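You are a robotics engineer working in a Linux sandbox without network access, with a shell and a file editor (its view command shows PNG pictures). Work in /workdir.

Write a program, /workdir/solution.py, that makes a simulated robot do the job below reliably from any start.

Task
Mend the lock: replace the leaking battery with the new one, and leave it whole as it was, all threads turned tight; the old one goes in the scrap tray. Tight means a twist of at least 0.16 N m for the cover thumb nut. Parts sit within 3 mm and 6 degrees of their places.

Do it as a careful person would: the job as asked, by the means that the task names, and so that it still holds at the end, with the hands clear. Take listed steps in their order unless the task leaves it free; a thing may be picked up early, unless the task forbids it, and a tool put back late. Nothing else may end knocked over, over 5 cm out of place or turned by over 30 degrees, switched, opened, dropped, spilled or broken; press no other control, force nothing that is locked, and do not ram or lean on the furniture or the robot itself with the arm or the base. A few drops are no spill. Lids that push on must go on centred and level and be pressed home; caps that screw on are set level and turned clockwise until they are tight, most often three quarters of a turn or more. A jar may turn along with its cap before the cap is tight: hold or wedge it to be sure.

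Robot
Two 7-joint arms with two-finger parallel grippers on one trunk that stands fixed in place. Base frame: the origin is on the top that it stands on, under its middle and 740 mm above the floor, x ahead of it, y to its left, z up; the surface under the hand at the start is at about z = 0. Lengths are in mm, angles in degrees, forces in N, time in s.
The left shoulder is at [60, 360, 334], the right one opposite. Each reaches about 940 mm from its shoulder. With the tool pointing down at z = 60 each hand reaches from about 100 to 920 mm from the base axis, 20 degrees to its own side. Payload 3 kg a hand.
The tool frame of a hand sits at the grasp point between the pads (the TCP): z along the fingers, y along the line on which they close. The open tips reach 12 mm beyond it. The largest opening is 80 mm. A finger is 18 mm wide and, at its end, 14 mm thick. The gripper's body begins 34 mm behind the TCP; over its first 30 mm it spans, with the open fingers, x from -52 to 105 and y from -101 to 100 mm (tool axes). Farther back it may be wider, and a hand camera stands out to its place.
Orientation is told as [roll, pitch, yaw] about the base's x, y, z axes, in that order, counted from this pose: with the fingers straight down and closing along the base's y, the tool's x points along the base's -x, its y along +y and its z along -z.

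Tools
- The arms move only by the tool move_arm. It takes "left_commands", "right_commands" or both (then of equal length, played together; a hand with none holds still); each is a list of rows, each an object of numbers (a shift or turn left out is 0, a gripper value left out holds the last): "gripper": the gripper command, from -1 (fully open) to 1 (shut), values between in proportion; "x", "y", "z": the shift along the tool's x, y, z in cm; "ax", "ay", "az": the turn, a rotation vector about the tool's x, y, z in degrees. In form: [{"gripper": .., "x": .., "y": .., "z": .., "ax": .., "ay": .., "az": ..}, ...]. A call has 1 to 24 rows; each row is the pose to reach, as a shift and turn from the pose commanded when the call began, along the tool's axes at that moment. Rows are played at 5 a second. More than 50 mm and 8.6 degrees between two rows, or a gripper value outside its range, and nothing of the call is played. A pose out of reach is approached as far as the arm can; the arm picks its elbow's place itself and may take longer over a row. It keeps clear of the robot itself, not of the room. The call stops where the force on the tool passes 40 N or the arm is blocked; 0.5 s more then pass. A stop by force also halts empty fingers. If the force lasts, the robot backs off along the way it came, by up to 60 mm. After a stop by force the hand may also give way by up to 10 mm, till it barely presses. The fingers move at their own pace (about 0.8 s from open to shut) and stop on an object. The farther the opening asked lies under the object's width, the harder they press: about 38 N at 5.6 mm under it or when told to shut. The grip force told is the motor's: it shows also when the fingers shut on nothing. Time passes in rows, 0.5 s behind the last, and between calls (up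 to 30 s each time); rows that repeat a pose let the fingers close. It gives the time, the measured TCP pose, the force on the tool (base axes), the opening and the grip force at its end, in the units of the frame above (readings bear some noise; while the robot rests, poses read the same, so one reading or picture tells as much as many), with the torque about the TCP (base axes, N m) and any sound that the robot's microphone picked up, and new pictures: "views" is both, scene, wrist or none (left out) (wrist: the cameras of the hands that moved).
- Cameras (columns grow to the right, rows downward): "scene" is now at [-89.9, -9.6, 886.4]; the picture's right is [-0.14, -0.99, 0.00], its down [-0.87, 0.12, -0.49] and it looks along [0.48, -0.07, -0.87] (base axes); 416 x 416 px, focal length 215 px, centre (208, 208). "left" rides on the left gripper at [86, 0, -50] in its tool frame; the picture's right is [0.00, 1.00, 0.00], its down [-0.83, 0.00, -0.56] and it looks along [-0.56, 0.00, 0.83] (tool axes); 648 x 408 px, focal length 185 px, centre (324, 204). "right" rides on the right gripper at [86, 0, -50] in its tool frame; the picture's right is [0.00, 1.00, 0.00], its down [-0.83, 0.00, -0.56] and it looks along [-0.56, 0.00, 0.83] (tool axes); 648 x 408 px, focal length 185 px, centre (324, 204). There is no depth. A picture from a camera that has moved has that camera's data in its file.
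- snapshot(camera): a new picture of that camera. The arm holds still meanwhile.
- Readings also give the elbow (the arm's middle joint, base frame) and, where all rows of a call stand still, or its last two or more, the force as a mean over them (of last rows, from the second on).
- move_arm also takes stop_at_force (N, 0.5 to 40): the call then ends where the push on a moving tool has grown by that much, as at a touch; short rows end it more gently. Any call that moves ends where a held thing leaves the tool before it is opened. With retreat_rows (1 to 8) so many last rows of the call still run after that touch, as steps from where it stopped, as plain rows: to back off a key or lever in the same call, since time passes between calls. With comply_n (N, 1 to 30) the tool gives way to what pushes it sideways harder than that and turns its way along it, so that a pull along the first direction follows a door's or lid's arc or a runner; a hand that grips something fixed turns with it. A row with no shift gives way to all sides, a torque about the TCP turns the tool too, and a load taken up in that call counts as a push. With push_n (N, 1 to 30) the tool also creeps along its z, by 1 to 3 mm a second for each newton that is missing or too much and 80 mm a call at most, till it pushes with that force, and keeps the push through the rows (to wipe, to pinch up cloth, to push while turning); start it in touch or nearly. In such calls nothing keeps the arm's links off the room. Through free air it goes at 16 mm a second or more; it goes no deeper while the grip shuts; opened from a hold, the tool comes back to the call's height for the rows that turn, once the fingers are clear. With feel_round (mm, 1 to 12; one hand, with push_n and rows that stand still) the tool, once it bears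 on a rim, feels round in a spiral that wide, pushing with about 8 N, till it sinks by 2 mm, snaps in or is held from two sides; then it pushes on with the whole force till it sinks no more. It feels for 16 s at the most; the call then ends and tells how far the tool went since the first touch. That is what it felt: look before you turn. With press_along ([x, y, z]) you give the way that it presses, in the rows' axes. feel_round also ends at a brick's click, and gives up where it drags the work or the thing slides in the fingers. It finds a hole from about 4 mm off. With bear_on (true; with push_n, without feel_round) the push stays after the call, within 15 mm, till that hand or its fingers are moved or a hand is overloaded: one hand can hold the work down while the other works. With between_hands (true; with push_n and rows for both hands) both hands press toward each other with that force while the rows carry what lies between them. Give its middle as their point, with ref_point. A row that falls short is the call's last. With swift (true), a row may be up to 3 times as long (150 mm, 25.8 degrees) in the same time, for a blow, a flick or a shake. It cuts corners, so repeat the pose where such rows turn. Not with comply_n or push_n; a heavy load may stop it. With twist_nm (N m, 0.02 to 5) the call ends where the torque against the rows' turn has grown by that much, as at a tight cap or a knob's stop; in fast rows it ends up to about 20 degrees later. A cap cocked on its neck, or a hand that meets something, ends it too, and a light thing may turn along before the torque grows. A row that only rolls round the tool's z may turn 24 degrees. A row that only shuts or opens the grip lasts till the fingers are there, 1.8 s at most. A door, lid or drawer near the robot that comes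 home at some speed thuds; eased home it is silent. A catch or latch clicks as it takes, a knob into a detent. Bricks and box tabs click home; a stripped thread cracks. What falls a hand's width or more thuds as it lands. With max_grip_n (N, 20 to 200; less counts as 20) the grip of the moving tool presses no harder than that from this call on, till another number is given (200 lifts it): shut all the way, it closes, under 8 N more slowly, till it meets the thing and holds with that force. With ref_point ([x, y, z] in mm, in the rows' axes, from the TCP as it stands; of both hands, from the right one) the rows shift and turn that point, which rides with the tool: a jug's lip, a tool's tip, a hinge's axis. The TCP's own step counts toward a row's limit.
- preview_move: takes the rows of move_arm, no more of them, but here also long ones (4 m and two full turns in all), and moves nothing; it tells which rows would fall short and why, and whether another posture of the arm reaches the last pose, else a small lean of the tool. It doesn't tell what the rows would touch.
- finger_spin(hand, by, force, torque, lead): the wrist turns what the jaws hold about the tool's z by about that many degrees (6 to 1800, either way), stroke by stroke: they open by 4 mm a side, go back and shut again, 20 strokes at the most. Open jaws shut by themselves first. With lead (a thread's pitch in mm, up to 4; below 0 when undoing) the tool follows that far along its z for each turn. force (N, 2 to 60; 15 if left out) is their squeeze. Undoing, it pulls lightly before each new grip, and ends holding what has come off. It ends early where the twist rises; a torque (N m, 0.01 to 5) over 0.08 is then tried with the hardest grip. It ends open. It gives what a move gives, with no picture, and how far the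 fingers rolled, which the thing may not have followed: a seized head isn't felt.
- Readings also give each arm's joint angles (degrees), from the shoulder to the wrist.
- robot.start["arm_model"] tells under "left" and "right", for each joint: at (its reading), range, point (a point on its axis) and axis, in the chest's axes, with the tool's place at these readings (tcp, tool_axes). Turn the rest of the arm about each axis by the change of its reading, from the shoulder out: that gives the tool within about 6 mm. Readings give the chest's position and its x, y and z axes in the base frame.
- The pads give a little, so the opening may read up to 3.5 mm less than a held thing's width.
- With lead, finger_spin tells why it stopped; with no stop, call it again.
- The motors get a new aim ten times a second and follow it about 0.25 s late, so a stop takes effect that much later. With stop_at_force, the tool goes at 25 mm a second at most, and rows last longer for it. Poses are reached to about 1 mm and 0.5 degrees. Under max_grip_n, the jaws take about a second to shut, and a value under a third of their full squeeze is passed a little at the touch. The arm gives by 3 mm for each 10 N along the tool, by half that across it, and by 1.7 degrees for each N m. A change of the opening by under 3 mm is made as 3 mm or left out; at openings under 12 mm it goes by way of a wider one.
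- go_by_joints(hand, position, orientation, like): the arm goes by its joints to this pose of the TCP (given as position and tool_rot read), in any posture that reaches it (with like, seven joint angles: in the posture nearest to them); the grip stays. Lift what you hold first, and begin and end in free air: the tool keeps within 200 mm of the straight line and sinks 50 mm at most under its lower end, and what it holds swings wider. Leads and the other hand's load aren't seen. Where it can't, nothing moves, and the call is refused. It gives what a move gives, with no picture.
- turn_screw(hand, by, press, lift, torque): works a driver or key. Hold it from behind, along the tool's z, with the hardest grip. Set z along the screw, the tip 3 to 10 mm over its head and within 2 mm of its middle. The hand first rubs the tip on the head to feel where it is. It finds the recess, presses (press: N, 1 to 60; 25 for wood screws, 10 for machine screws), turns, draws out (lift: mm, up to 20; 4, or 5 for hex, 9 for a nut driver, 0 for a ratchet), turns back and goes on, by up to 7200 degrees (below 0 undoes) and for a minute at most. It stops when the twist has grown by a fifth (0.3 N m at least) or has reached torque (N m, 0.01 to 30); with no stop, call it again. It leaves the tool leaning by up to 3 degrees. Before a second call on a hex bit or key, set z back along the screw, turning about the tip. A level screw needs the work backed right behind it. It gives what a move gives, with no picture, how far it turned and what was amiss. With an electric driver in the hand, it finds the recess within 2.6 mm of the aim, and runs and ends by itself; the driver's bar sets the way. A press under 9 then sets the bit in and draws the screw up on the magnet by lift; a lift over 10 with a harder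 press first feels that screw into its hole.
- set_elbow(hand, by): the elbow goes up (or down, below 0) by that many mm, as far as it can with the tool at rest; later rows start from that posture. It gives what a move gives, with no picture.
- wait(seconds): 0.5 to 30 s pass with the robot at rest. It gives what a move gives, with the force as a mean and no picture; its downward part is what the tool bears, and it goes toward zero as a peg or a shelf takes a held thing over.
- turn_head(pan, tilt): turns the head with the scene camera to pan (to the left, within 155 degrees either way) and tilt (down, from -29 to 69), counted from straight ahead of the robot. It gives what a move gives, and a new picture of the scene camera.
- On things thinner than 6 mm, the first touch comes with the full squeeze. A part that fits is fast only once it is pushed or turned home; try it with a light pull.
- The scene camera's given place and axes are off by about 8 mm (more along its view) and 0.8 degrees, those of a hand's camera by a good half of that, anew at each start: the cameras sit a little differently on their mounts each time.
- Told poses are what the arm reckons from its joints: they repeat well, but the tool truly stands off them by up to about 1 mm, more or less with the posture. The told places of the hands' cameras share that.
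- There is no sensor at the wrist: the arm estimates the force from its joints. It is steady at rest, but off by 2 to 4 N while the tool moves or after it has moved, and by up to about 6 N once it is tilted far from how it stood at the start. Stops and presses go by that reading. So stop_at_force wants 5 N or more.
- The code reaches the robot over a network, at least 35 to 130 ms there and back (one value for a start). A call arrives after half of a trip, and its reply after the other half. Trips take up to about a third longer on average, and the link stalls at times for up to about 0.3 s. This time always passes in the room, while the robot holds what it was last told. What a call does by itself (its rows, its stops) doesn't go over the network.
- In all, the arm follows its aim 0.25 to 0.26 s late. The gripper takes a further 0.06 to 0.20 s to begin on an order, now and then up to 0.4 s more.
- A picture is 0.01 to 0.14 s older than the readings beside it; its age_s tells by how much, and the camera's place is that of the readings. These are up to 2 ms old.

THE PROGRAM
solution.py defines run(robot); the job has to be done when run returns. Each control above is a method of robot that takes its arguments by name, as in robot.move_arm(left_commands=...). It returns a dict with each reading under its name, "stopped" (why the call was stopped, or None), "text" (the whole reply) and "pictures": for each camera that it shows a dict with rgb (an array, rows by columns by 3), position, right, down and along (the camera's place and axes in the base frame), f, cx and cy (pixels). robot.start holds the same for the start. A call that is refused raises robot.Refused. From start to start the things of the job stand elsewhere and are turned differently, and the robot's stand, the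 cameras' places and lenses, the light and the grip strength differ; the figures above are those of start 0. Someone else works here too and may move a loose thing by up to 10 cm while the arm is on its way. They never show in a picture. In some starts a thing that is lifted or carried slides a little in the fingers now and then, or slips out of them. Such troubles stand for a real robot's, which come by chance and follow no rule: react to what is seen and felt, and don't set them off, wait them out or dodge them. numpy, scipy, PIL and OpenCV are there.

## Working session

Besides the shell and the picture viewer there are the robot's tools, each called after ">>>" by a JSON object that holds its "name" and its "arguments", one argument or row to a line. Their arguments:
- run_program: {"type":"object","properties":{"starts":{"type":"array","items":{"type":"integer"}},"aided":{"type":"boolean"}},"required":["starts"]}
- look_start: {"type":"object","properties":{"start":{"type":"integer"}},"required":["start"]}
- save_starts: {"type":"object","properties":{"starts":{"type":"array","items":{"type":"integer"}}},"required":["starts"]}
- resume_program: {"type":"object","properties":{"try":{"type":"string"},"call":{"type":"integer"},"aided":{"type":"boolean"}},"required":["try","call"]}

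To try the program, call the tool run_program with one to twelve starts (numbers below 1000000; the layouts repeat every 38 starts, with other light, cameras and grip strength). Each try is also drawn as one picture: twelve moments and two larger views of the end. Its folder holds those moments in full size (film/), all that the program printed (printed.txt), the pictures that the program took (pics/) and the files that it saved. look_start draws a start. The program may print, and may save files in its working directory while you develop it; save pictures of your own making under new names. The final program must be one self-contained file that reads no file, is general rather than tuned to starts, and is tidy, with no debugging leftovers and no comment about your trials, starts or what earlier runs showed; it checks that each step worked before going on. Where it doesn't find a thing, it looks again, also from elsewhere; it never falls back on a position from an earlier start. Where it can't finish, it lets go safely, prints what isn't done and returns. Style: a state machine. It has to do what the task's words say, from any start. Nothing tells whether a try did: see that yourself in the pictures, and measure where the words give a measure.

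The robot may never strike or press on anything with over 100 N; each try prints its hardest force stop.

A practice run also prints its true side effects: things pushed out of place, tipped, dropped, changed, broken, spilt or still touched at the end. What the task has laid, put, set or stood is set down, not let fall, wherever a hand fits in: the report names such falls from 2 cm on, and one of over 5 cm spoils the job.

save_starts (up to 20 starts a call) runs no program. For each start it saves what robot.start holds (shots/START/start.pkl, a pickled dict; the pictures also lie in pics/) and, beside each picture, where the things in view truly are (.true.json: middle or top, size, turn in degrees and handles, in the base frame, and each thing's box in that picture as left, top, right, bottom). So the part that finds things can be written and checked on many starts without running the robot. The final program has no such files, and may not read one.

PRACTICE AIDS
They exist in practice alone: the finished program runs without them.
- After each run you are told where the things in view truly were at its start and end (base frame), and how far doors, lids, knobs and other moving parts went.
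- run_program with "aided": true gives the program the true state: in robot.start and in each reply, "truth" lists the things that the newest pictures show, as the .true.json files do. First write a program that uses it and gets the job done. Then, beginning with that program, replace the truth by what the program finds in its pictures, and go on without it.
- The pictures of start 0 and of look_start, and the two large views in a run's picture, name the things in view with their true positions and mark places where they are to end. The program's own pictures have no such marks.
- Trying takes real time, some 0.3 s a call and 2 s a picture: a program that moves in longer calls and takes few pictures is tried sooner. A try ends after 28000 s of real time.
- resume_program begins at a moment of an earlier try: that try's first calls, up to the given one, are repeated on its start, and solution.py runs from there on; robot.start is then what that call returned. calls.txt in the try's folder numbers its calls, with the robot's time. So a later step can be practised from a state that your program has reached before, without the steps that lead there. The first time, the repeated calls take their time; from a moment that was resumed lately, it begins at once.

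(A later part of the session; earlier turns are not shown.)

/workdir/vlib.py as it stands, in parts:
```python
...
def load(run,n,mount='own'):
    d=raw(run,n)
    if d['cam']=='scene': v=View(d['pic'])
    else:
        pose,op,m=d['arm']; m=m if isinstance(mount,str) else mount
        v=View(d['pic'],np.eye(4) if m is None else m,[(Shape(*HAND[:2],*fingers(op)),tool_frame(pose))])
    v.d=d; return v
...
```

```bash
cd /workdir; for s in 137 145 140; do echo $s; python3 - <<EOF
import json,glob
for f in sorted(glob.glob('runs/057_start$s/pics/*t.json'))[-(16 if $s!=140 else 200):]:
    p=json.load(open(f)); print(f.split('/')[-1][:5],[round(x) for x in p['position']],end='; ')
print()
EOF
done; tail -36 runs/057_start137/calls.txt | paste - - - - ; tail -36 runs/057_start145/calls.txt | paste - - - -; python3 - <<'EOF'
from PIL import Image
import glob
fs=sorted(glob.glob('/workdir/runs/057_start137/pics/*_left.png'))[-3:]+sorted(glob.glob('/workdir/runs/057_start145/pics/*_left.png'))[-3:]
print(fs)
im=Image.new('RGB',(1944,816))
for i,f in enumerate(fs): im.paste(Image.open(f),((i%3)*648,(i//3)*408))
im.save('/workdir/v/a.png')
EOF
```

```text
137
339_l [448, 529, 134]; 342_l [530, 526, 190]; 346_l [412, 461, 225]; 351_l [420, 273, 291]; 354_l [420, 273, 300]; 358_l [412, 462, 345]; 362_l [529, 525, 310]; 367_l [451, 521, 190]; 371_l [347, 455, 226]; 375_l [355, 268, 180]; 380_l [448, 529, 134]; 385_l [449, 529, 64]; 391_l [268, -21, 145]; 396_l [268, -23, 194]; 400_l [291, 410, 171]; 404_l [273, 414, 103]; 
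145
334_l [458, 488, 134]; 338_l [557, 524, 190]; 342_l [439, 460, 225]; 346_l [448, 271, 180]; 349_l [448, 271, 300]; 354_l [439, 460, 345]; 358_l [558, 523, 310]; 362_l [458, 503, 190]; 366_l [350, 442, 225]; 370_l [351, 255, 180]; 376_l [458, 487, 134]; 380_l [458, 487, 64]; 386_l [161, -22, 144]; 394_l [161, -21, 191]; 398_l [323, 396, 171]; 402_l [311, 410, 104]; 
140
000_l [434, 21, 348]; 000_r [432, -428, 309]; 014_l [120, -152, 221]; 019_l [248, -51, 266]; 023_l [270, -114, 230]; 033_l [257, 78, 180]; 038_l [339, 243, 226]; 042_l [466, 233, 191]; 056_r [154, -67, 220]; 061_r [320, -207, 265]; 065_r [446, -186, 230]; 072_r [439, -552, 190]; 077_r [339, -476, 225]; 081_r [360, -290, 180]; 104_l [349, -462, 165]; 108_l [365, -472, 98]; 116_l [536, 173, 136]; 122_l [518, 167, 158]; 126_l [259, -160, 221]; 131_l [261, -160, 151]; 138_l [499, 328, 124]; 143_l [499, 329, 146]; 150_l [84, -176, 210]; 157_l [84, -176, 139]; 166_l [486, 182, 111]; 171_l [486, 181, 135]; 179_l [231, -185, 207]; 255_l [160, -145, 154]; 274_l [121, -150, 221]; 278_l [249, -49, 265]; 283_l [270, -112, 231]; 290_l [447, 271, 181]; 294_l [438, 461, 225]; 299_l [558, 523, 190]; 302_l [558, 523, 310]; 306_l [440, 460, 345]; 310_l [447, 272, 301]; 317_l [168, -271, 180]; 322_l [251, -169, 226]; 326_l [266, -234, 191]; 335_l [154, -111, 165]; 352_l [119, -157, 220]; 356_l [249, -56, 265]; 360_l [269, -119, 230]; 365_l [155, -110, 164]; 379_l [121, -157, 222]; 385_l [248, -56, 265]; 390_l [269, -119, 230]; 394_l [154, -110, 163]; 408_l [119, -157, 220]; 412_l [248, -56, 267]; 417_l [269, -119, 232]; 421_l [154, -109, 164]; 438_l [119, -157, 220]; 442_l [248, -56, 266]; 446_l [269, -119, 232]; 453_l [154, -110, 164]; 471_l [120, -157, 221]; 475_l [248, -56, 266]; 479_l [269, -119, 231]; 483_l [148, -127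, 190]; 498_l [120, -157, 220]; 502_l [249, -55, 266]; 506_l [270, -119, 231]; 510_l [155, -110, 164]; 527_l [119, -158, 221]; 531_l [249, -57, 266]; 535_l [270, -120, 231]; 539_l [154, -110, 164]; 554_l [119, -157, 221]; 558_l [248, -54, 267]; 564_l [270, -119, 230]; 571_l [154, -109, 165]; 587_l [119, -156, 220]; 593_l [248, -56, 266]; 597_l [270, -120, 231]; 601_l [154, -111, 164]; 616_l [120, -156, 220]; 622_l [248, -56, 265]; 626_l [269, -119, 231]; 630_l [155, -110, 164]; 644_l [119, -156, 220]; 648_l [249, -55, 266]; 652_l [270, -119, 231]; 657_l [155, -109, 164]; 
345 588.7 s move_arm	346 592.7 s move_arm	347 592.8 s snapshot	348 593.8 s move_arm
349 596.1 s move_arm	350 597.1 s move_arm	351 598.7 s move_arm	352 598.8 s snapshot
353 599.5 s preview_move	354 599.7 s preview_move	355 604.0 s move_arm	356 604.1 s snapshot
357 605.4 s move_arm	358 608.0 s move_arm	359 609.7 s move_arm	360 609.7 s snapshot
361 611.4 s move_arm	362 614.5 s wait	363 617.6 s wait	364 621.0 s wait
365 623.7 s wait	366 626.7 s wait	367 629.8 s wait	368 632.7 s wait
369 635.7 s wait	370 638.6 s wait	371 641.6 s wait	372 644.5 s wait
373 647.4 s wait	374 650.9 s move_arm	375 651.8 s move_arm	376 652.8 s move_arm
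377 654.4 s move_arm	378 654.5 s preview_move	379 657.3 s move_arm	380 659.7 s go_by_joints
342 558.4 s snapshot	343 559.5 s move_arm	344 561.1 s move_arm	345 562.2 s move_arm
346 567.1 s move_arm	347 568.2 s move_arm	348 569.7 s move_arm	349 569.9 s snapshot
350 570.7 s preview_move	351 570.9 s preview_move	352 574.5 s move_arm	353 574.6 s snapshot
354 575.9 s move_arm	355 578.6 s move_arm	356 580.1 s move_arm	357 580.2 s snapshot
358 581.8 s move_arm	359 585.6 s wait	360 589.4 s wait	361 592.8 s wait
362 596.4 s wait	363 600.3 s wait	364 603.7 s wait	365 607.6 s wait
366 611.3 s wait	367 614.8 s wait	368 618.4 s wait	369 622.0 s wait
370 625.5 s wait	371 629.6 s move_arm	372 630.6 s move_arm	373 631.6 s move_arm
374 633.3 s move_arm	375 633.5 s preview_move	376 636.7 s move_arm	377 638.9 s go_by_joints
['/workdir/runs/057_start137/pics/396_left.png', '/workdir/runs/057_start137/pics/400_left.png', '/workdir/runs/057_start137/pics/404_left.png', '/workdir/runs/057_start145/pics/394_left.png', '/workdir/runs/057_start145/pics/398_left.png', '/workdir/runs/057_start145/pics/402_left.png']
```

View /workdir/v/a.png

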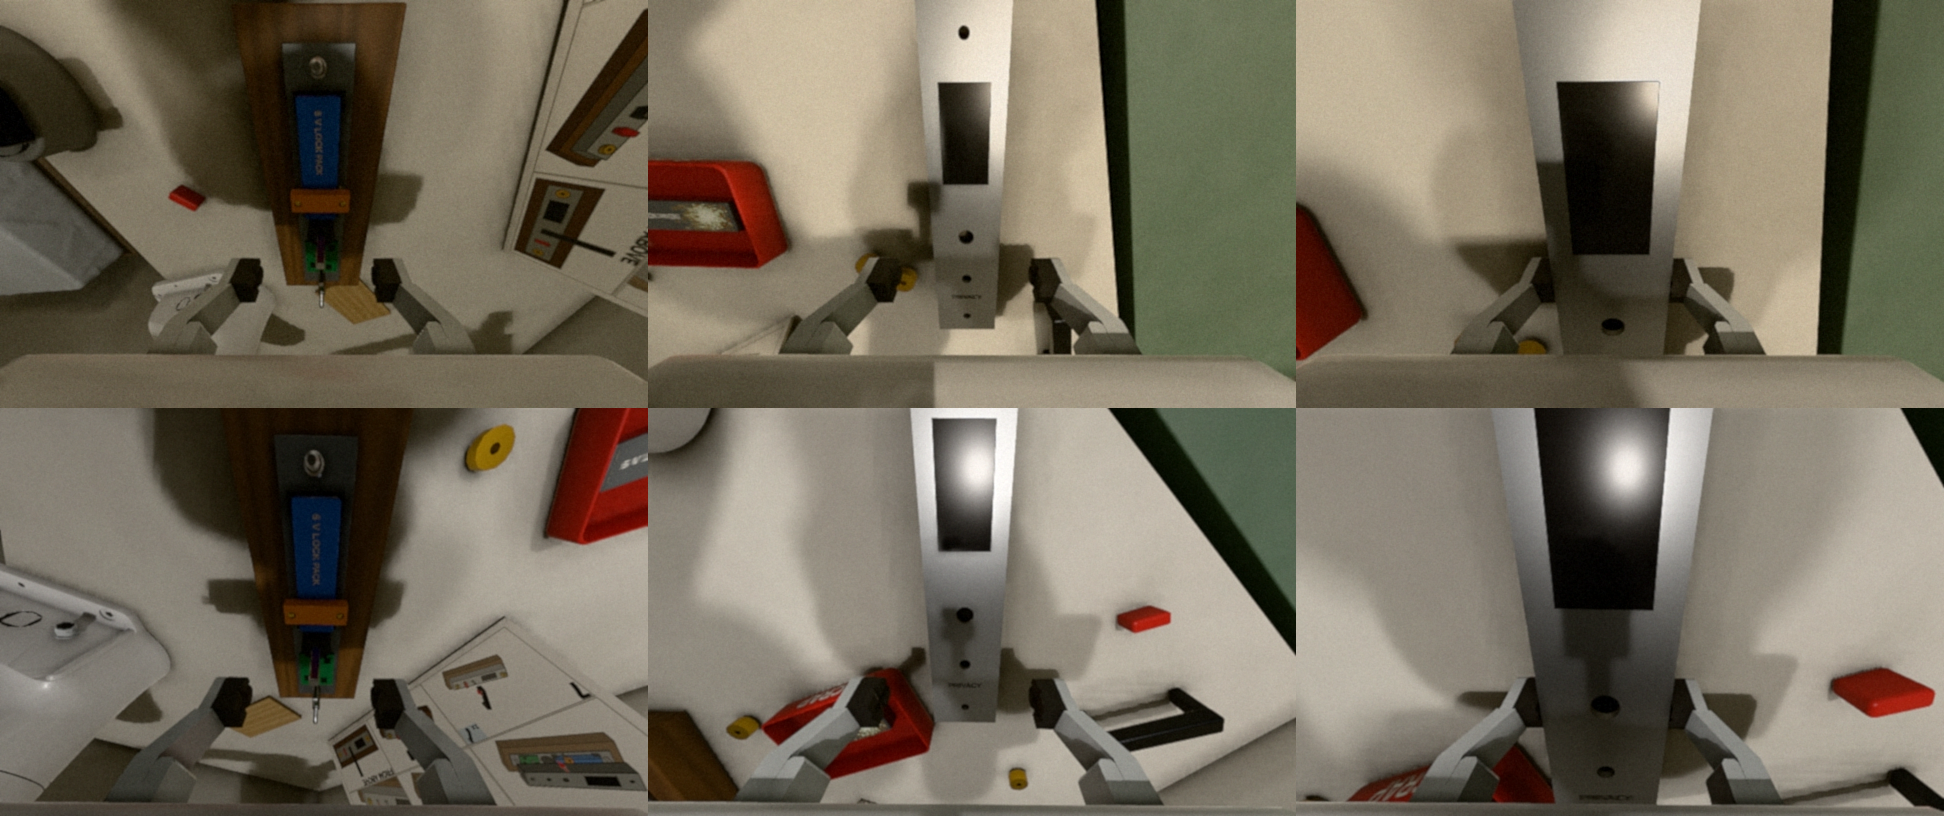

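View /workdir/runs/057_start140/film.png

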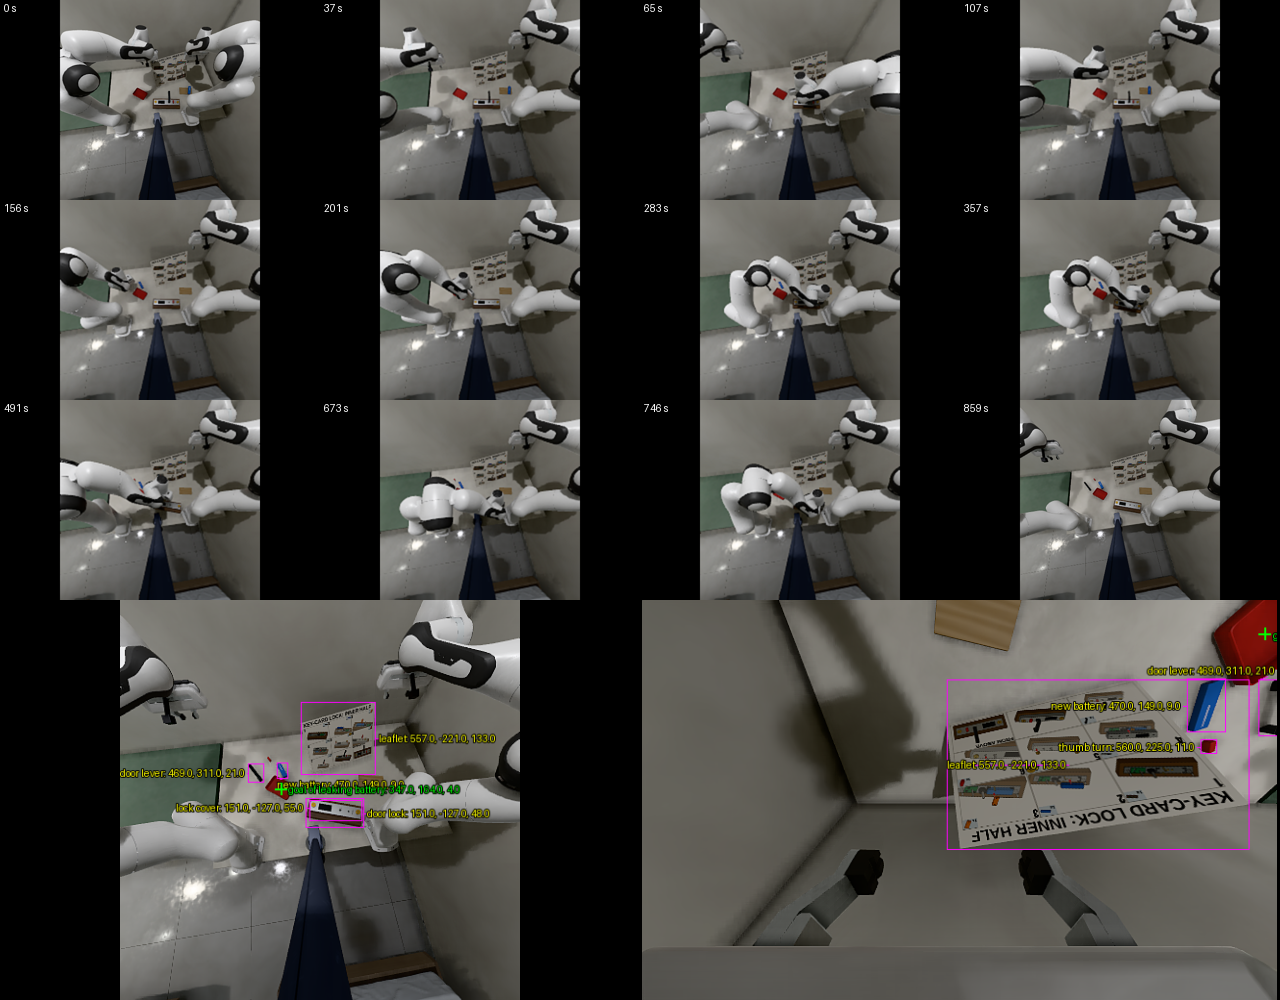

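```bash
cd /workdir; wc -l src/*.py; cat src/f_job.py
```

```text
   180 src/a_geometry.py
   137 src/b_things.py
   268 src/c_vision.py
   231 src/d_arm.py
   378 src/e_room.py
   594 src/f_job.py
     4 src/x_bat.py
    28 src/x_e1.py
    18 src/x_e2.py
    15 src/x_edge.py
    30 src/x_jam.py
    18 src/x_jam0.py
     8 src/x_jam1.py
     1 src/x_layouts.py
    71 src/x_log.py
    25 src/x_old.py
    11 src/x_res.py
     4 src/x_stop.py
    28 src/x_top.py
  2049 total


# ---------------------------------------------------------------- the job

class State(Enum):
    SURVEY = "park the arms and look over the table with the head"
    PLAN = "choose the next move and the arm for it"
    FIND = "look for a thing from all round"
    REACH = "go over the part and look at it"
    GRASP = "take hold of it"
    UNSCREW = "undo a nut"
    LIFT = "lift the part clear"
    FREE = "draw it off pins on which it may sit askew"
    LAY = "lay it on the table"
    DISCARD = "lay it in the scrap tray"
    SEAT = "put it in its place in the lock"
    FASTEN = "press it home or screw it tight"
    RELEASE = "let go and see that it is where it should be"
    RECOVER = "get clear after a trouble"
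    GIVE_UP = "let go safely and say what is not done"
    DONE = "done"


@dataclass
class Grip:
    cost: float
    tool: np.ndarray            # the tool's frame in the part as that lies
    held: np.ndarray            # the part's frame in the tool once the fingers are shut
    width: float                # between the fingers then
    opening: float              # of the fingers on their way there
    square: bool                # held so, the part can go into its place
    rest: np.ndarray            # the frame in which it is set on the table
    tumbles: bool = False       # that is another way up than it lay


class Job:
    LOOKOUTS = ((330, -100), (420, 250), (380, -400))
    CARRY = 46.0                # just over the loose parts, which someone may have moved

    def __init__(self, robot):
        self.robot, self.room, self.counts = robot, Room(), Counter()
        self.arms = Arm(robot, "left"), Arm(robot, "right")
        self.arm = self.taker = None                    # the arm at work, and the one that ends the move
        self.part = self.target = self.sought = None
        self.grip, self.failed = None, []               # the grip, and the tool's frames at grips that missed
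        self.sight = 0.0                                # how well the part showed in the fingers before the lift
        self.sag = 0.0                                  # how far the part may hang lower than reckoned

    def run(self):
        state = State.SURVEY
        while state is not State.DONE:
            try:
                state = getattr(self, state.name.lower())()
            except (Trouble, self.robot.Refused) as trouble:
                print(f"{state.name} ({self.part.name if self.part else 'start'}): {trouble}")
                self.counts["blocked"] += isinstance(trouble, Blocked)
                if isinstance(trouble, Blocked) and state in (State.REACH, State.GRASP):
                    self.failed.append(self.room.pose(self.part) @ self.grip.tool)
                state = State.DONE if state is State.GIVE_UP else State.RECOVER
            except Stuck:
                state = State.GIVE_UP

    # ---- states

    def survey(self):
        for arm in self.arms:
            arm.follow(np.r_[arm.aim[:2], max(arm.aim[2], 380), arm.aim[3:]], 45.0, 80)
            arm.posture(arm.PARKED)
        room = self.room
        for pan, down in (self.robot.start["head pan, tilt"], (0, 60), (-30, 60), (30, 60)):
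            room.survey(View(self.robot.turn_head(pan=pan, tilt=down)["pictures"]["scene"]))
            if all(thing.pose is not None for thing in (room.lock, room.leaflet, room.tray, room.new)):
                break
        return State.PLAN

    def plan(self):
        room = self.room
        self.part, self.target = room.next_move()
        if self.part is None:
            self.use(None)
            print("The lock is whole with its new battery, and the old one lies in the scrap tray.")
            return State.DONE
        things = (room.lock, room.tray, self.part, *room.parts)
        self.sought = next((thing for thing in things if thing.place == "astray"), None)
        if self.sought:
            left, right = self.arms
            self.use(left if left.polar(self.lookout()[0])[0] < 680 else right)
        else:
            self.taker = min(self.arms, key=self.cost_to_put)
            self.use(min(self.arms, key=self.cost_to_pick))
        if self.arm.mount is None:
            self.sought = room.lock
        return State.FIND if self.sought else State.REACH

    def find(self):
        thing, arm, room = self.sought, self.arm, self.room
        self.count(("searches", thing), 30)
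        centre, height, radius = self.lookout()
        views, mount, area = self.look_round(centre, height), arm.mount, room.around(centre, radius)
        if mount is None:
            pose, mount = room.calibrate(views, area)
        else:
            pose = room.recognise(thing, views, area)
        self.counts["misses", thing] = self.counts["misses", thing] + 1 if pose is None else 0
        if pose is not None and height < 200 and np.linalg.norm(pose[:2, 3] - centre) < 110:
            arm.mount = mount
            room.settle(thing, pose, views)
        elif pose is not None:
            thing.pose = pose
        return State.PLAN

    def reach(self):
        part, room = self.part, self.room
        self.count(("picks", part, self.target), 24)
        self.grip = self.choose_grip()
        if self.grip is None:
            return State.PLAN
        tool = room.pose(part) @ self.grip.tool
        if part.place != "lock" and not room.in_way and self.counts["clearings", part] < 3:
            room.in_way = room.hindrance(part, apply(tool, hand_points(round(self.grip.opening))))
            if room.in_way:
                self.counts["clearings", part] += 1
                return State.PLAN
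        self.travel(backed(self.arm.pose_at(tool), Arm.HOVER), self.grip.opening)
        view = self.look()
        if room.glance(view, part):
            return State.PLAN
        room.follow_up(part, view)
        return State.GRASP

    def grasp(self):
        part, arm, grip, pose = self.part, self.arm, self.grip, self.room.pose(self.part)
        goal = arm.pose_at(pose @ grip.tool)
        arm.go(backed(goal, 36), speed=25)
        arm.touch(goal, slack=3)
        short = arm.pose[2] - goal[2]
        if short < 5:
            arm.grip(0, max_grip_n=200)
        if short >= 5 or not -3.5 < arm.opening - grip.width < (3 if grip.square else 22):
            self.miss("the fingers did not get it")
        grip.held = frame((0, 0, short)) @ grip.held
        on_stud = part.fastening == "thread" and distance(pose, self.room.lock.pose @ part.seat) < THREAD_LENGTH + 3
        return State.UNSCREW if on_stud else State.LIFT

    def unscrew(self):
        arm = self.arm
        top = (self.part.seat @ self.part.grip)[2, 3] + THREAD_LENGTH
        for turns in (THREAD_TURNS + 0.8, 2, 2):
            self.spin(360 * turns, top, arm.roll_range())
            start = arm.aim
            if not arm.touch(shifted(start, 10), force=6):
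                return State.LIFT
            arm.follow(start, 5.0)
        raise Trouble("the nut does not come off")

    def lift(self):
        part, arm = self.part, self.arm
        rise = part.lead_in + 8 if part.place == "lock" and part.fastening != "thread" else 10
        self.sight, self.sag = 0.0, 0.1 * part.shape.high[:2].max()
        view = self.look()
        if not self.room.hidden(part, view):
            self.sight = self.follow_slide(view)
            if self.sight < 0.4 and part.place != "lock" and len(self.failed) < 2 and not self.grip.tumbles:
                self.miss("it is not between the fingers as it should be")
        askew = part.place == "loose" and not part.fastening and self.on_pins()
        part.place, part.fast = "hand", False
        if askew:
            return State.FREE
        arm.go(shifted(arm.aim, rise), speed=25)
        if self.target == "table" or not self.grip.square or arm is not self.taker:
            return State.LAY
        return State.DISCARD if self.target == "tray" else State.SEAT

    def free(self):
        """Pulls gently, for a cocked part binds on its pins and would take the lock along."""
        part, arm = self.part, self.arm
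        if not arm.touch(shifted(arm.aim, part.lead_in), force=12):
            return State.LAY
        self.follow_slide(self.look())
        part.pose, part.place = tool_frame(arm.pose) @ self.grip.held, "astray"
        if part is self.room.cover:
            self.press_level()
        raise Trouble("it was wedged on the lock")

    def lay(self):
        part, room = self.part, self.room
        self.count(("lays", part), 30)
        spots = self.free_spots()
        spot = self.reachable(None, spots[min(2 * self.counts["troubles", part, self.target], len(spots) // 2):][:20])
        view = self.approach(None, spot, self.CARRY)
        if room.glance(view, part):
            return State.LAY
        self.set_down(self.line_up(None, spot, self.CARRY, view))
        part.lay(part.pose)
        return State.RELEASE

    def discard(self):
        tray, height = self.room.tray, 40 + self.sag
        spots = [flat(x, 0, TRAY_FLOOR, yaw + half_turn) @ self.grip.rest for yaw in (0, 15, -15, 30, -30)
                 for x in ((0, 12, -12) if abs(yaw) == 30 else (0,)) for half_turn in (0, 180)]
        spot = self.reachable(tray, spots)
        self.set_down(self.line_up(tray, spot, height, self.approach(tray, spot, height)))
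        self.part.place = "tray"
        return State.RELEASE

    def seat(self):
        part, arm, lock = self.part, self.arm, self.room.lock
        seats, height = [part.seat], part.lead_in + 12
        if part.fastening == "thread":
            seats = sorted((part.seat @ flat(z=THREAD_LENGTH, yaw=yaw) for yaw in range(0, 360, 45)),
                           key=lambda seat: arm.strain(self.pose_for(lock, seat)))
            height -= THREAD_LENGTH
        seat = self.reachable(lock, seats)
        goal = self.line_up(lock, seat, height, self.approach(lock, seat, height))
        if not self.grip.square:
            return State.LAY
        arm.heard = ""
        arm.touch(shifted(goal, -5), slack=8)
        for width in (3, 4, 5):
            if arm.pose[2] - goal[2] > 3:
                arm.feel(width)
        if abs(arm.pose[2] - goal[2]) > 3:
            raise Trouble("it does not go into its place")
        return State.FASTEN

    def fasten(self):
        part, arm = self.part, self.arm
        part.place = "lock"
        if part.fastening == "thread":
            self.tighten()
        elif part.fastening == "snap":
            for force in (25, 30, 34):
                if "snap" not in arm.heard:
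                    arm.press(force)
            if "snap" not in arm.heard:
                raise Trouble("it does not snap in")
        part.fast = True
        return State.RELEASE

    def release(self):
        arm = self.arm
        arm.grip(min(arm.opening + (9 if self.part.place == "tray" else 14), 80))
        if self.grip.tumbles:
            arm.go(np.r_[backed(arm.aim, 35)[:2], arm.aim[2] + 2, arm.aim[3:]], speed=6)
        arm.back_off()
        self.counts["blocked"], self.failed = 0, []
        view = self.look()
        self.room.glance(view, self.part)
        doubtful = self.part.place == "table" and self.counts["troubles", self.part, self.target] > 1
        if self.grip.tumbles or doubtful:
            self.part.place = "astray"
        else:
            self.room.follow_up(self.part, view)
        return State.PLAN

    def recover(self):
        self.count(("troubles", self.part, self.target), 12)
        part, arm = self.part, self.arm
        if arm is None:
            return State.SURVEY
        arm.wait()
        self.room.lock.place = "astray"
        if self.carries():
            part.pose = tool_frame(arm.pose) @ self.grip.held
            if arm.opening <= 0.6 * self.grip.width:
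                part.place = "astray"
            elif self.on_pins():
                return State.FREE
            else:
                arm.unwind()
                part.pose = tool_frame(arm.pose) @ self.grip.held
                return State.LAY
        arm.grip(min(max(arm.opening + 10, part.opening), 80))
        arm.back_off()
        return State.PLAN

    def give_up(self):
        room, arm = self.room, self.arm
        undone = [part.name for part in room.outer if part.place != "lock"]
        print("The job is not done. The old battery is " + ("" if room.old.place == "tray" else "not ") +
              "in the scrap tray, the new one is " + ("" if room.new.place == "lock" else "not ") +
              "in the lock. Not fitted or not fast: " + (", ".join(undone) or "nothing") + ".")
        if arm is not None:
            if self.carries():
                arm.touch(shifted(arm.aim, -arm.aim[2]))
                self.part.place = "astray"
            arm.grip(min(arm.opening + 14, 80))
            arm.back_off()
            self.use(None)
        return State.DONE

    # ---- choosing and moving the arms

    def count(self, key, limit):
        self.counts[key] += 1
        if self.counts[key] > limit:
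            raise Stuck()

    def miss(self, words):
        self.failed.append(self.room.pose(self.part) @ self.grip.tool)
        self.part.pose, self.part.place = self.room.pose(self.part), "astray"
        raise Trouble(words)

    def carries(self):
        return self.part is not None and self.part.place == "hand"

    def on_pins(self):
        """Tells whether the part is about upright, and so near its seat that the lock's pins may be in it."""
        off = inverse(self.room.lock.pose @ self.part.seat) @ self.part.pose
        return np.hypot(*off[:2, 3]) < 8 and off[2, 3] < self.part.lead_in and tilt(off) < 10

    def cost_to_put(self, arm):
        """How unfit an arm is to bring the part to where it belongs; the left one is rather taken."""
        room, part = self.room, self.part
        place = room.tray.pose if self.target == "tray" else room.lock.pose @ part.seat
        return arm.stretch(place @ part.grip) + 220 * (arm.side == "right") + 500 * self.counts["put", part, arm]

    def cost_to_pick(self, arm):
        return self.grips(arm)[0].cost + 40 * (arm is not self.taker) + 150 * self.counts["pick", self.part, arm]

    def use(self, arm):
        """Parks the arm at work, if it is another one, and brings this one forward."""
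        if self.arm is not None:
            self.arm.unwind()
        if arm is not self.arm:
            if self.arm is not None:
                x, y, z = Arm.READY[0]
                self.travel(np.array([x, y * self.arm.sign, z, 0, 0, 0], float))
                self.arm.posture(Arm.PARKED)
            self.arm = arm
            if arm is not None:
                arm.posture(Arm.READY)

    def travel(self, goal, opening=None):
        """Moves over the things to a goal; higher each time that something unseen has blocked the way."""
        arm, part = self.arm, self.part if self.carries() else None
        paths = self.room.routes(arm, goal, max(arm.opening, opening or 0), part, part and self.grip.held, self.sag,
                                 self.CARRY + 40 * min(self.counts["blocked"], 3))
        path = next((path for path in paths[:-1] if not arm.misses(path[::len(path) // 22 + 1])), paths[0])
        arm.go(*path, speed=30 if part else 45, opening=opening)
        if part and arm.opening < 0.6 * self.grip.width:
            raise Trouble("it slipped out of the fingers")
        if goal[0] > 400:
            arm.raise_elbow()

    # ---- looking

    def look(self):
        if self.carries():
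            self.part.pose = tool_frame(self.arm.pose) @ self.grip.held
        return self.arm.look()

    def lookout(self):
        """Where to look for the thing sought, from what height and how far round: farther after each miss."""
        thing, lookouts = self.sought, [(np.array(spot, float), 280, 320) for spot in self.LOOKOUTS]
        if thing.pose is not None:
            centre = thing.pose[:2, 3]
            lookouts = [(centre, 170 if thing is self.room.lock else 130, 150), (centre, 250, 320)] + lookouts
        return lookouts[self.counts["misses", thing] % len(lookouts)]

    def look_round(self, centre, height):
        """Views of a place from three sides, heights and standpoints."""
        arm, views = self.arm, []
        stances = [(55, 0, -60), (-50, 45, 0), (-145, 10, 60)]
        for wrist, rise, aside in stances if arm.wrist(arm.aim) > -45 else stances[::-1]:
            y = np.clip(centre[1], -420, 400) + aside * arm.sign
            nearest = arm.shoulder[0] + np.sqrt(max(350 ** 2 - (y - arm.shoulder[1]) ** 2, 140 ** 2))
            for x in np.clip(centre[0], nearest, 500) + np.array([0, 50, 100]):
                pose = np.array([x, y, height + rise, 0, 0, 0], float)
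                pose = self.room.cleared(shifted(pose, yaw=arm.polar(pose)[1] + arm.sign * wrist))
                if arm.reaches(pose, 0):
                    self.travel(pose, 80)
                    views.append(self.look())
                    break
        if not views:
            self.counts["misses", self.sought] += 1
            raise Trouble("the hand can't get there to look")
        return views

    def see_held(self, view):
        """How sure it is that the part is between the fingers, and how it has shifted and swung there.

        A swing, or a shift along the tool's x, shows only if the part stands out far, and not in a slanted grip.
        """
        part, held, tool, fits = self.part, self.grip.held, tool_frame(self.arm.pose), []
        reach = apply(held, part.shape.filling)[:, 0] * (not self.grip.tumbles)
        shifts, swings = reach.min() < -35, np.abs(reach).max() > 35
        self.room.blind([view], part)
        for drop, swing in ((0, 0), (4, 0), (0, 8), (0, -8))[:4 if swings else 2]:
            start = tool @ frame((0, 0, drop), turn(pitch=swing)) @ held
            pose = refine([view], part.looks, start, (4 * shifts, 1, 3, 1, 4 * swings, 1), (12, 6, 3), axes=tool)
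            change = inverse(tool) @ pose @ inverse(held)
            slide = np.r_[change[:3, 3], Rotation.from_matrix(change[:3, :3]).as_rotvec(degrees=True)]
            fits.append((self.room.rate(part, [view], pose), slide * [shifts, 0, 1, 0, swings, 0]))
        return max(fits, key=lambda pair: pair[0] - 0.01 * np.abs(pair[1]).max())

    def follow_slide(self, view):
        """Takes in how the part sits between the fingers now; returns how well it shows."""
        grip, (score, slide) = self.grip, self.see_held(view)
        if score < min(0.4, 0.6 * self.sight) or (score >= 0.4 and np.abs(slide).max() > 12):
            self.sag, grip.square = 0.6 * self.part.shape.high[:2].max(), False
        elif score >= 0.4:
            grip.held = twist(slide * (np.abs(slide) > (1, 0, 1.5, 0, 2, 0))) @ grip.held
            grip.square &= np.abs(slide).max() < 4.5
        return score

    # ---- handling

    def suits(self, arm, grip):
        """Tells whether the wrist can turn the part, gripped so, the way that it has to end."""
        return (self.target == "tray" or self.part.fastening == "thread" or
                arm.strain(arm.pose_at(self.room.lock.pose @ self.part.seat @ grip)) < 140)

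    def upright_grips(self, arm, pose):
        """Grips for a part that is the right way up. Out of the lock it may be taken at a slant or off its middle."""
        part, room, nut = self.part, self.room, self.part.fastening == "thread"
        slants, asides = [(0, 0, 1)], (0, 30, -30) if part is room.cover else (0,)
        if part.place != "lock":
            rolls = (1, 0.5, 0) if tilt(pose) > 3 else (1,)
            slants = itertools.product((0, 15, 30, -15, -28), (0, 20, -20, 35, -35), rolls)
            asides = (0, 20, -20) if part in (room.old, room.new) else asides
        for (lean, skew, roll), aside, yaw in itertools.product(slants, asides, range(0, 360, 45 if nut else 180)):
            plain, rise = tool_pose(pose @ flat(aside, yaw=yaw) @ part.grip), 0.11 * abs(lean)
            tool = tool_frame(plain * [1, 1, 1, roll, 1, 1] + [0, 0, rise, 0, lean, skew])
            grip = flat(aside, 0, rise, 0 if nut else yaw) @ part.grip @ frame(rotation=turn(pitch=lean))
            askew = abs(plain[3]) * (1 - roll)
            opening = min(part.opening + 0.6 * (abs(skew) + askew), 80)
            square = (lean == skew == 0 and (aside == 0 or part is room.cover) and part.place != "loose"
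                      and self.suits(arm, grip))
            cost = max(lean, -1.6 * lean) + abs(skew) * (1.5 + part.shape.high[0] / 50) + askew ** 2 / 9
            cost += 2 * room.crowding(apply(room.lock.pose @ part.seat @ grip, hand_points(round(opening))))
            cost += abs(aside) / 3 + 8 * (yaw and not nut) + 30 * (not square)
            yield Grip(cost, inverse(pose) @ tool, inverse(grip), part.width, opening, square, UPRIGHT)

    def toppled_grips(self, arm, pose):
        """Grips that give a toppled part a quarter turn or, from above, take it to where there is room for that.

        To stand on its end, a long part needs the full right angle. The old battery goes into the tray as it lies.
        """
        part, scrap = self.part, self.part is self.room.old
        for rest, (pitch, yaw) in itertools.product(part.rests[1:], ((TUMBLE[0], 0), (0, 0), (0, 180))[scrap:]):
            if tilt(pose @ inverse(rest)) < tilt(pose @ inverse(part.rest(pose))) + 1:
                tool, width = part.side_grip(rest, pitch, yaw)
                quarter = 90 if np.ptp(apply(rest, part.shape.points)[:, 0]) > 60 else np.ptp(TUMBLE)
                after = part.shape.rested(turn(pitch=quarter * (pitch != 0)) @ rest[:3, :3])
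                yield Grip(70 * (pitch == 0), tool, inverse(tool), width, width + 16, scrap, after, pitch != 0)

    def grips(self, arm):
        """The ways in which an arm may take the part; first the plain ones that are free and well in reach."""
        part, room, pose = self.part, self.room, self.room.pose(self.part)
        own = [room.lock] + [other for other in room.parts if other.place == "lock"] if part.place == "lock" else [part]
        grid = room.heights(room.solids(*own), 5)
        grips = list((self.upright_grips if part.rest(pose) is UPRIGHT else self.toppled_grips)(arm, pose))
        for grip in grips:
            tool = pose @ grip.tool
            hand, strain = apply(tool, hand_points(round(grip.opening))), arm.strain(arm.pose_at(tool))
            grip.cost += 5 * np.clip(room.depth(grid, hand), 0, 60) + 2 * room.crowding(hand)
            grip.cost += (arm.stretch(tool) / 35) ** 2 + 0.05 * strain + 800 * (strain > 150)
            grip.cost += 20 * sum(distance(tool, other) < 8 and angle(tool, other) < 8 for other in self.failed) ** 2
        return sorted(grips, key=lambda grip: grip.cost)

    def choose_grip(self):
        """The best grip that the arm reaches, or None. What neither arm reaches is looked at again."""
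        part, arm, pose = self.part, self.arm, self.room.pose(self.part)
        for grip in self.grips(arm)[:15]:
            if grip.cost < 800 and arm.reaches(arm.pose_at(pose @ grip.tool)):
                return grip
        self.counts["pick", part, arm] += 1
        self.room.shunned.append((part.shape, pose))
        if all(self.counts["pick", part, other] for other in self.arms):
            part.pose, part.place = pose, "astray"
        return None

    def free_spots(self):
        """Places to lay the part. Short of room it uses what was kept for others, or leaves out the other arm."""
        part, grip, room = self.part, self.grip, self.room
        for taker in (self.taker, self.arm):
            again = part.grip if self.suits(taker, part.grip) else flat(yaw=180) @ part.grip
            if part.rest(grip.rest) is not UPRIGHT:
                again = part.side_grip(part.rest(grip.rest), TUMBLE[0])[0]
            holds = (self.arm, inverse(grip.held)), (taker, again)
            for claims in (room.claims(part, taker), ()):
                spots = room.spots(part, *holds, grip.rest, grip.width + 14, claims)
                if spots:
                    return spots
            self.counts["put", part, taker] += 1
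        return []

    def pose_for(self, base, spot):
        """The tool's pose that puts the part at a spot on a thing or, with no thing, on the table."""
        return self.arm.pose_at((spot if base is None else base.pose @ spot) @ inverse(self.grip.held))

    def reachable(self, base, spots):
        for spot in spots:
            pose = self.pose_for(base, spot)
            if self.arm.strain(pose) < 150 and self.arm.reaches(pose):
                return spot
        self.counts["put", self.part, self.arm] += 1
        raise Trouble(f"the {self.arm.side} arm can't reach a place for it")

    def approach(self, base, spot, height):
        """Carries the part to a height over a spot; returns a view from there."""
        self.travel(shifted(self.pose_for(base, spot), height))
        return self.look()

    def line_up(self, base, spot, height, view):
        """Brings the part exactly over a spot by a view of both; returns the tool's pose at the spot."""
        if base is not None:
            self.room.follow_up(base, view)
        self.follow_slide(view)
        goal = self.pose_for(base, spot)
        self.arm.go(shifted(goal, height), speed=15)
        return goal

    def set_down(self, goal):
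        part, arm = self.part, self.arm
        for force in (8, 18):
            if arm.pose[2] - goal[2] > 4:
                arm.touch(shifted(goal, -10), slack=13, force=force)
        part.pose = tool_frame(arm.pose) @ self.grip.held
        if arm.pose[2] - goal[2] > max(18, 12 + self.sag / 2):
            self.room.shunned.append((part.shape, part.pose))
            raise Trouble("something is in the way")
        self.room.in_way = None
        for other in self.arms:
            del self.counts["pick", part, other]

    def press_level(self):
        """Takes the cocked cover by its high end and presses that down."""
        part, arm = self.part, self.arm
        ends = apply(part.pose, part.grip[:3, 3] + [[-100, 0, 0], [100, 0, 0]])
        goal = np.r_[max(ends, key=lambda end: end[2]), 0, 0, arm.aim[5]]
        arm.grip(part.opening)
        arm.go(shifted(arm.aim, 8), shifted(goal, 8), goal, speed=10)
        arm.grip(0)
        arm.touch(shifted(goal, -part.lead_in), force=28)

    def regrip_rows(self, start, yaw):
        """Rows that open the fingers and roll them back to a yaw; the second one takes the opening."""
        return [start, start] + self.arm.roll_rows(start, yaw)

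    def spin(self, degrees, height, span):
        """Turns a nut stroke by stroke within a span of yaws, following its thread to a height; ends holding it.

        Returns the span, cut short of where a stroke was stopped.
        """
        arm, sign = self.arm, int(np.sign(degrees))
        (first, last), stops = span[::sign], 0
        arm.follow(arm.aim * [1, 1, 1, 0, 0, 1], 5.0)
        while abs(degrees) > 1:
            start = arm.aim
            stroke = sign * np.clip(sign * (last - start[5]), 0, abs(degrees))
            rows = [start] + arm.roll_rows(start, start[5] + stroke)
            rise = np.clip(height - start[2], -abs(stroke) / 360, abs(stroke) / 360)
            rows = [shifted(row, z) for row, z in zip(rows, np.linspace(0, rise, len(rows)))]
            openings = {0: 0}
            if abs(degrees - stroke) > 1:
                openings[len(rows) + 1] = self.part.width + 8
                rows += self.regrip_rows(rows[-1], first)
            ended = arm.play(rows, openings)
            if ended:
                stops += 1 + (abs(arm.aim[5] - start[5]) < 10)
                if stops > 3:
                    raise Trouble(f"the turning stopped: {ended}")
                if arm.opening < self.part.width + 3:
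                    stroke = arm.aim[5] - start[5] - 10 * sign
                    last = arm.aim[5] - 35 * sign if abs(arm.aim[5] - first) > 130 else last
                    arm.grip(self.part.width + 8)
                arm.follow(np.r_[start[:5], arm.aim[5]], 5.0)
            degrees -= stroke
        return min(first, last), max(first, last)

    def tighten(self):
        """Runs the nut down, then turns on until its corners have twice pushed the fingers apart.

        The fingers ride over the corners at about twice the twist that is asked, far short of harm to the thread.
        """
        arm, rises = self.arm, 0
        arm.grip(0, max_grip_n=33)
        low, high = self.spin(260 - 360 * THREAD_TURNS, (self.part.seat @ self.part.grip)[2, 3], arm.roll_range())
        for _ in range(70):
            if arm.aim[5] - 15 < low:
                arm.play(self.regrip_rows(arm.aim, high), {1: self.part.width + 8})
                arm.grip(0)
            before = arm.opening
            arm.play([shifted(arm.aim, yaw=-15)])
            rises += arm.opening > before + 0.35
            if rises == 2:
                return
        raise Trouble("the nut does not get tight")


def run(robot):
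    Job(robot).run()
```

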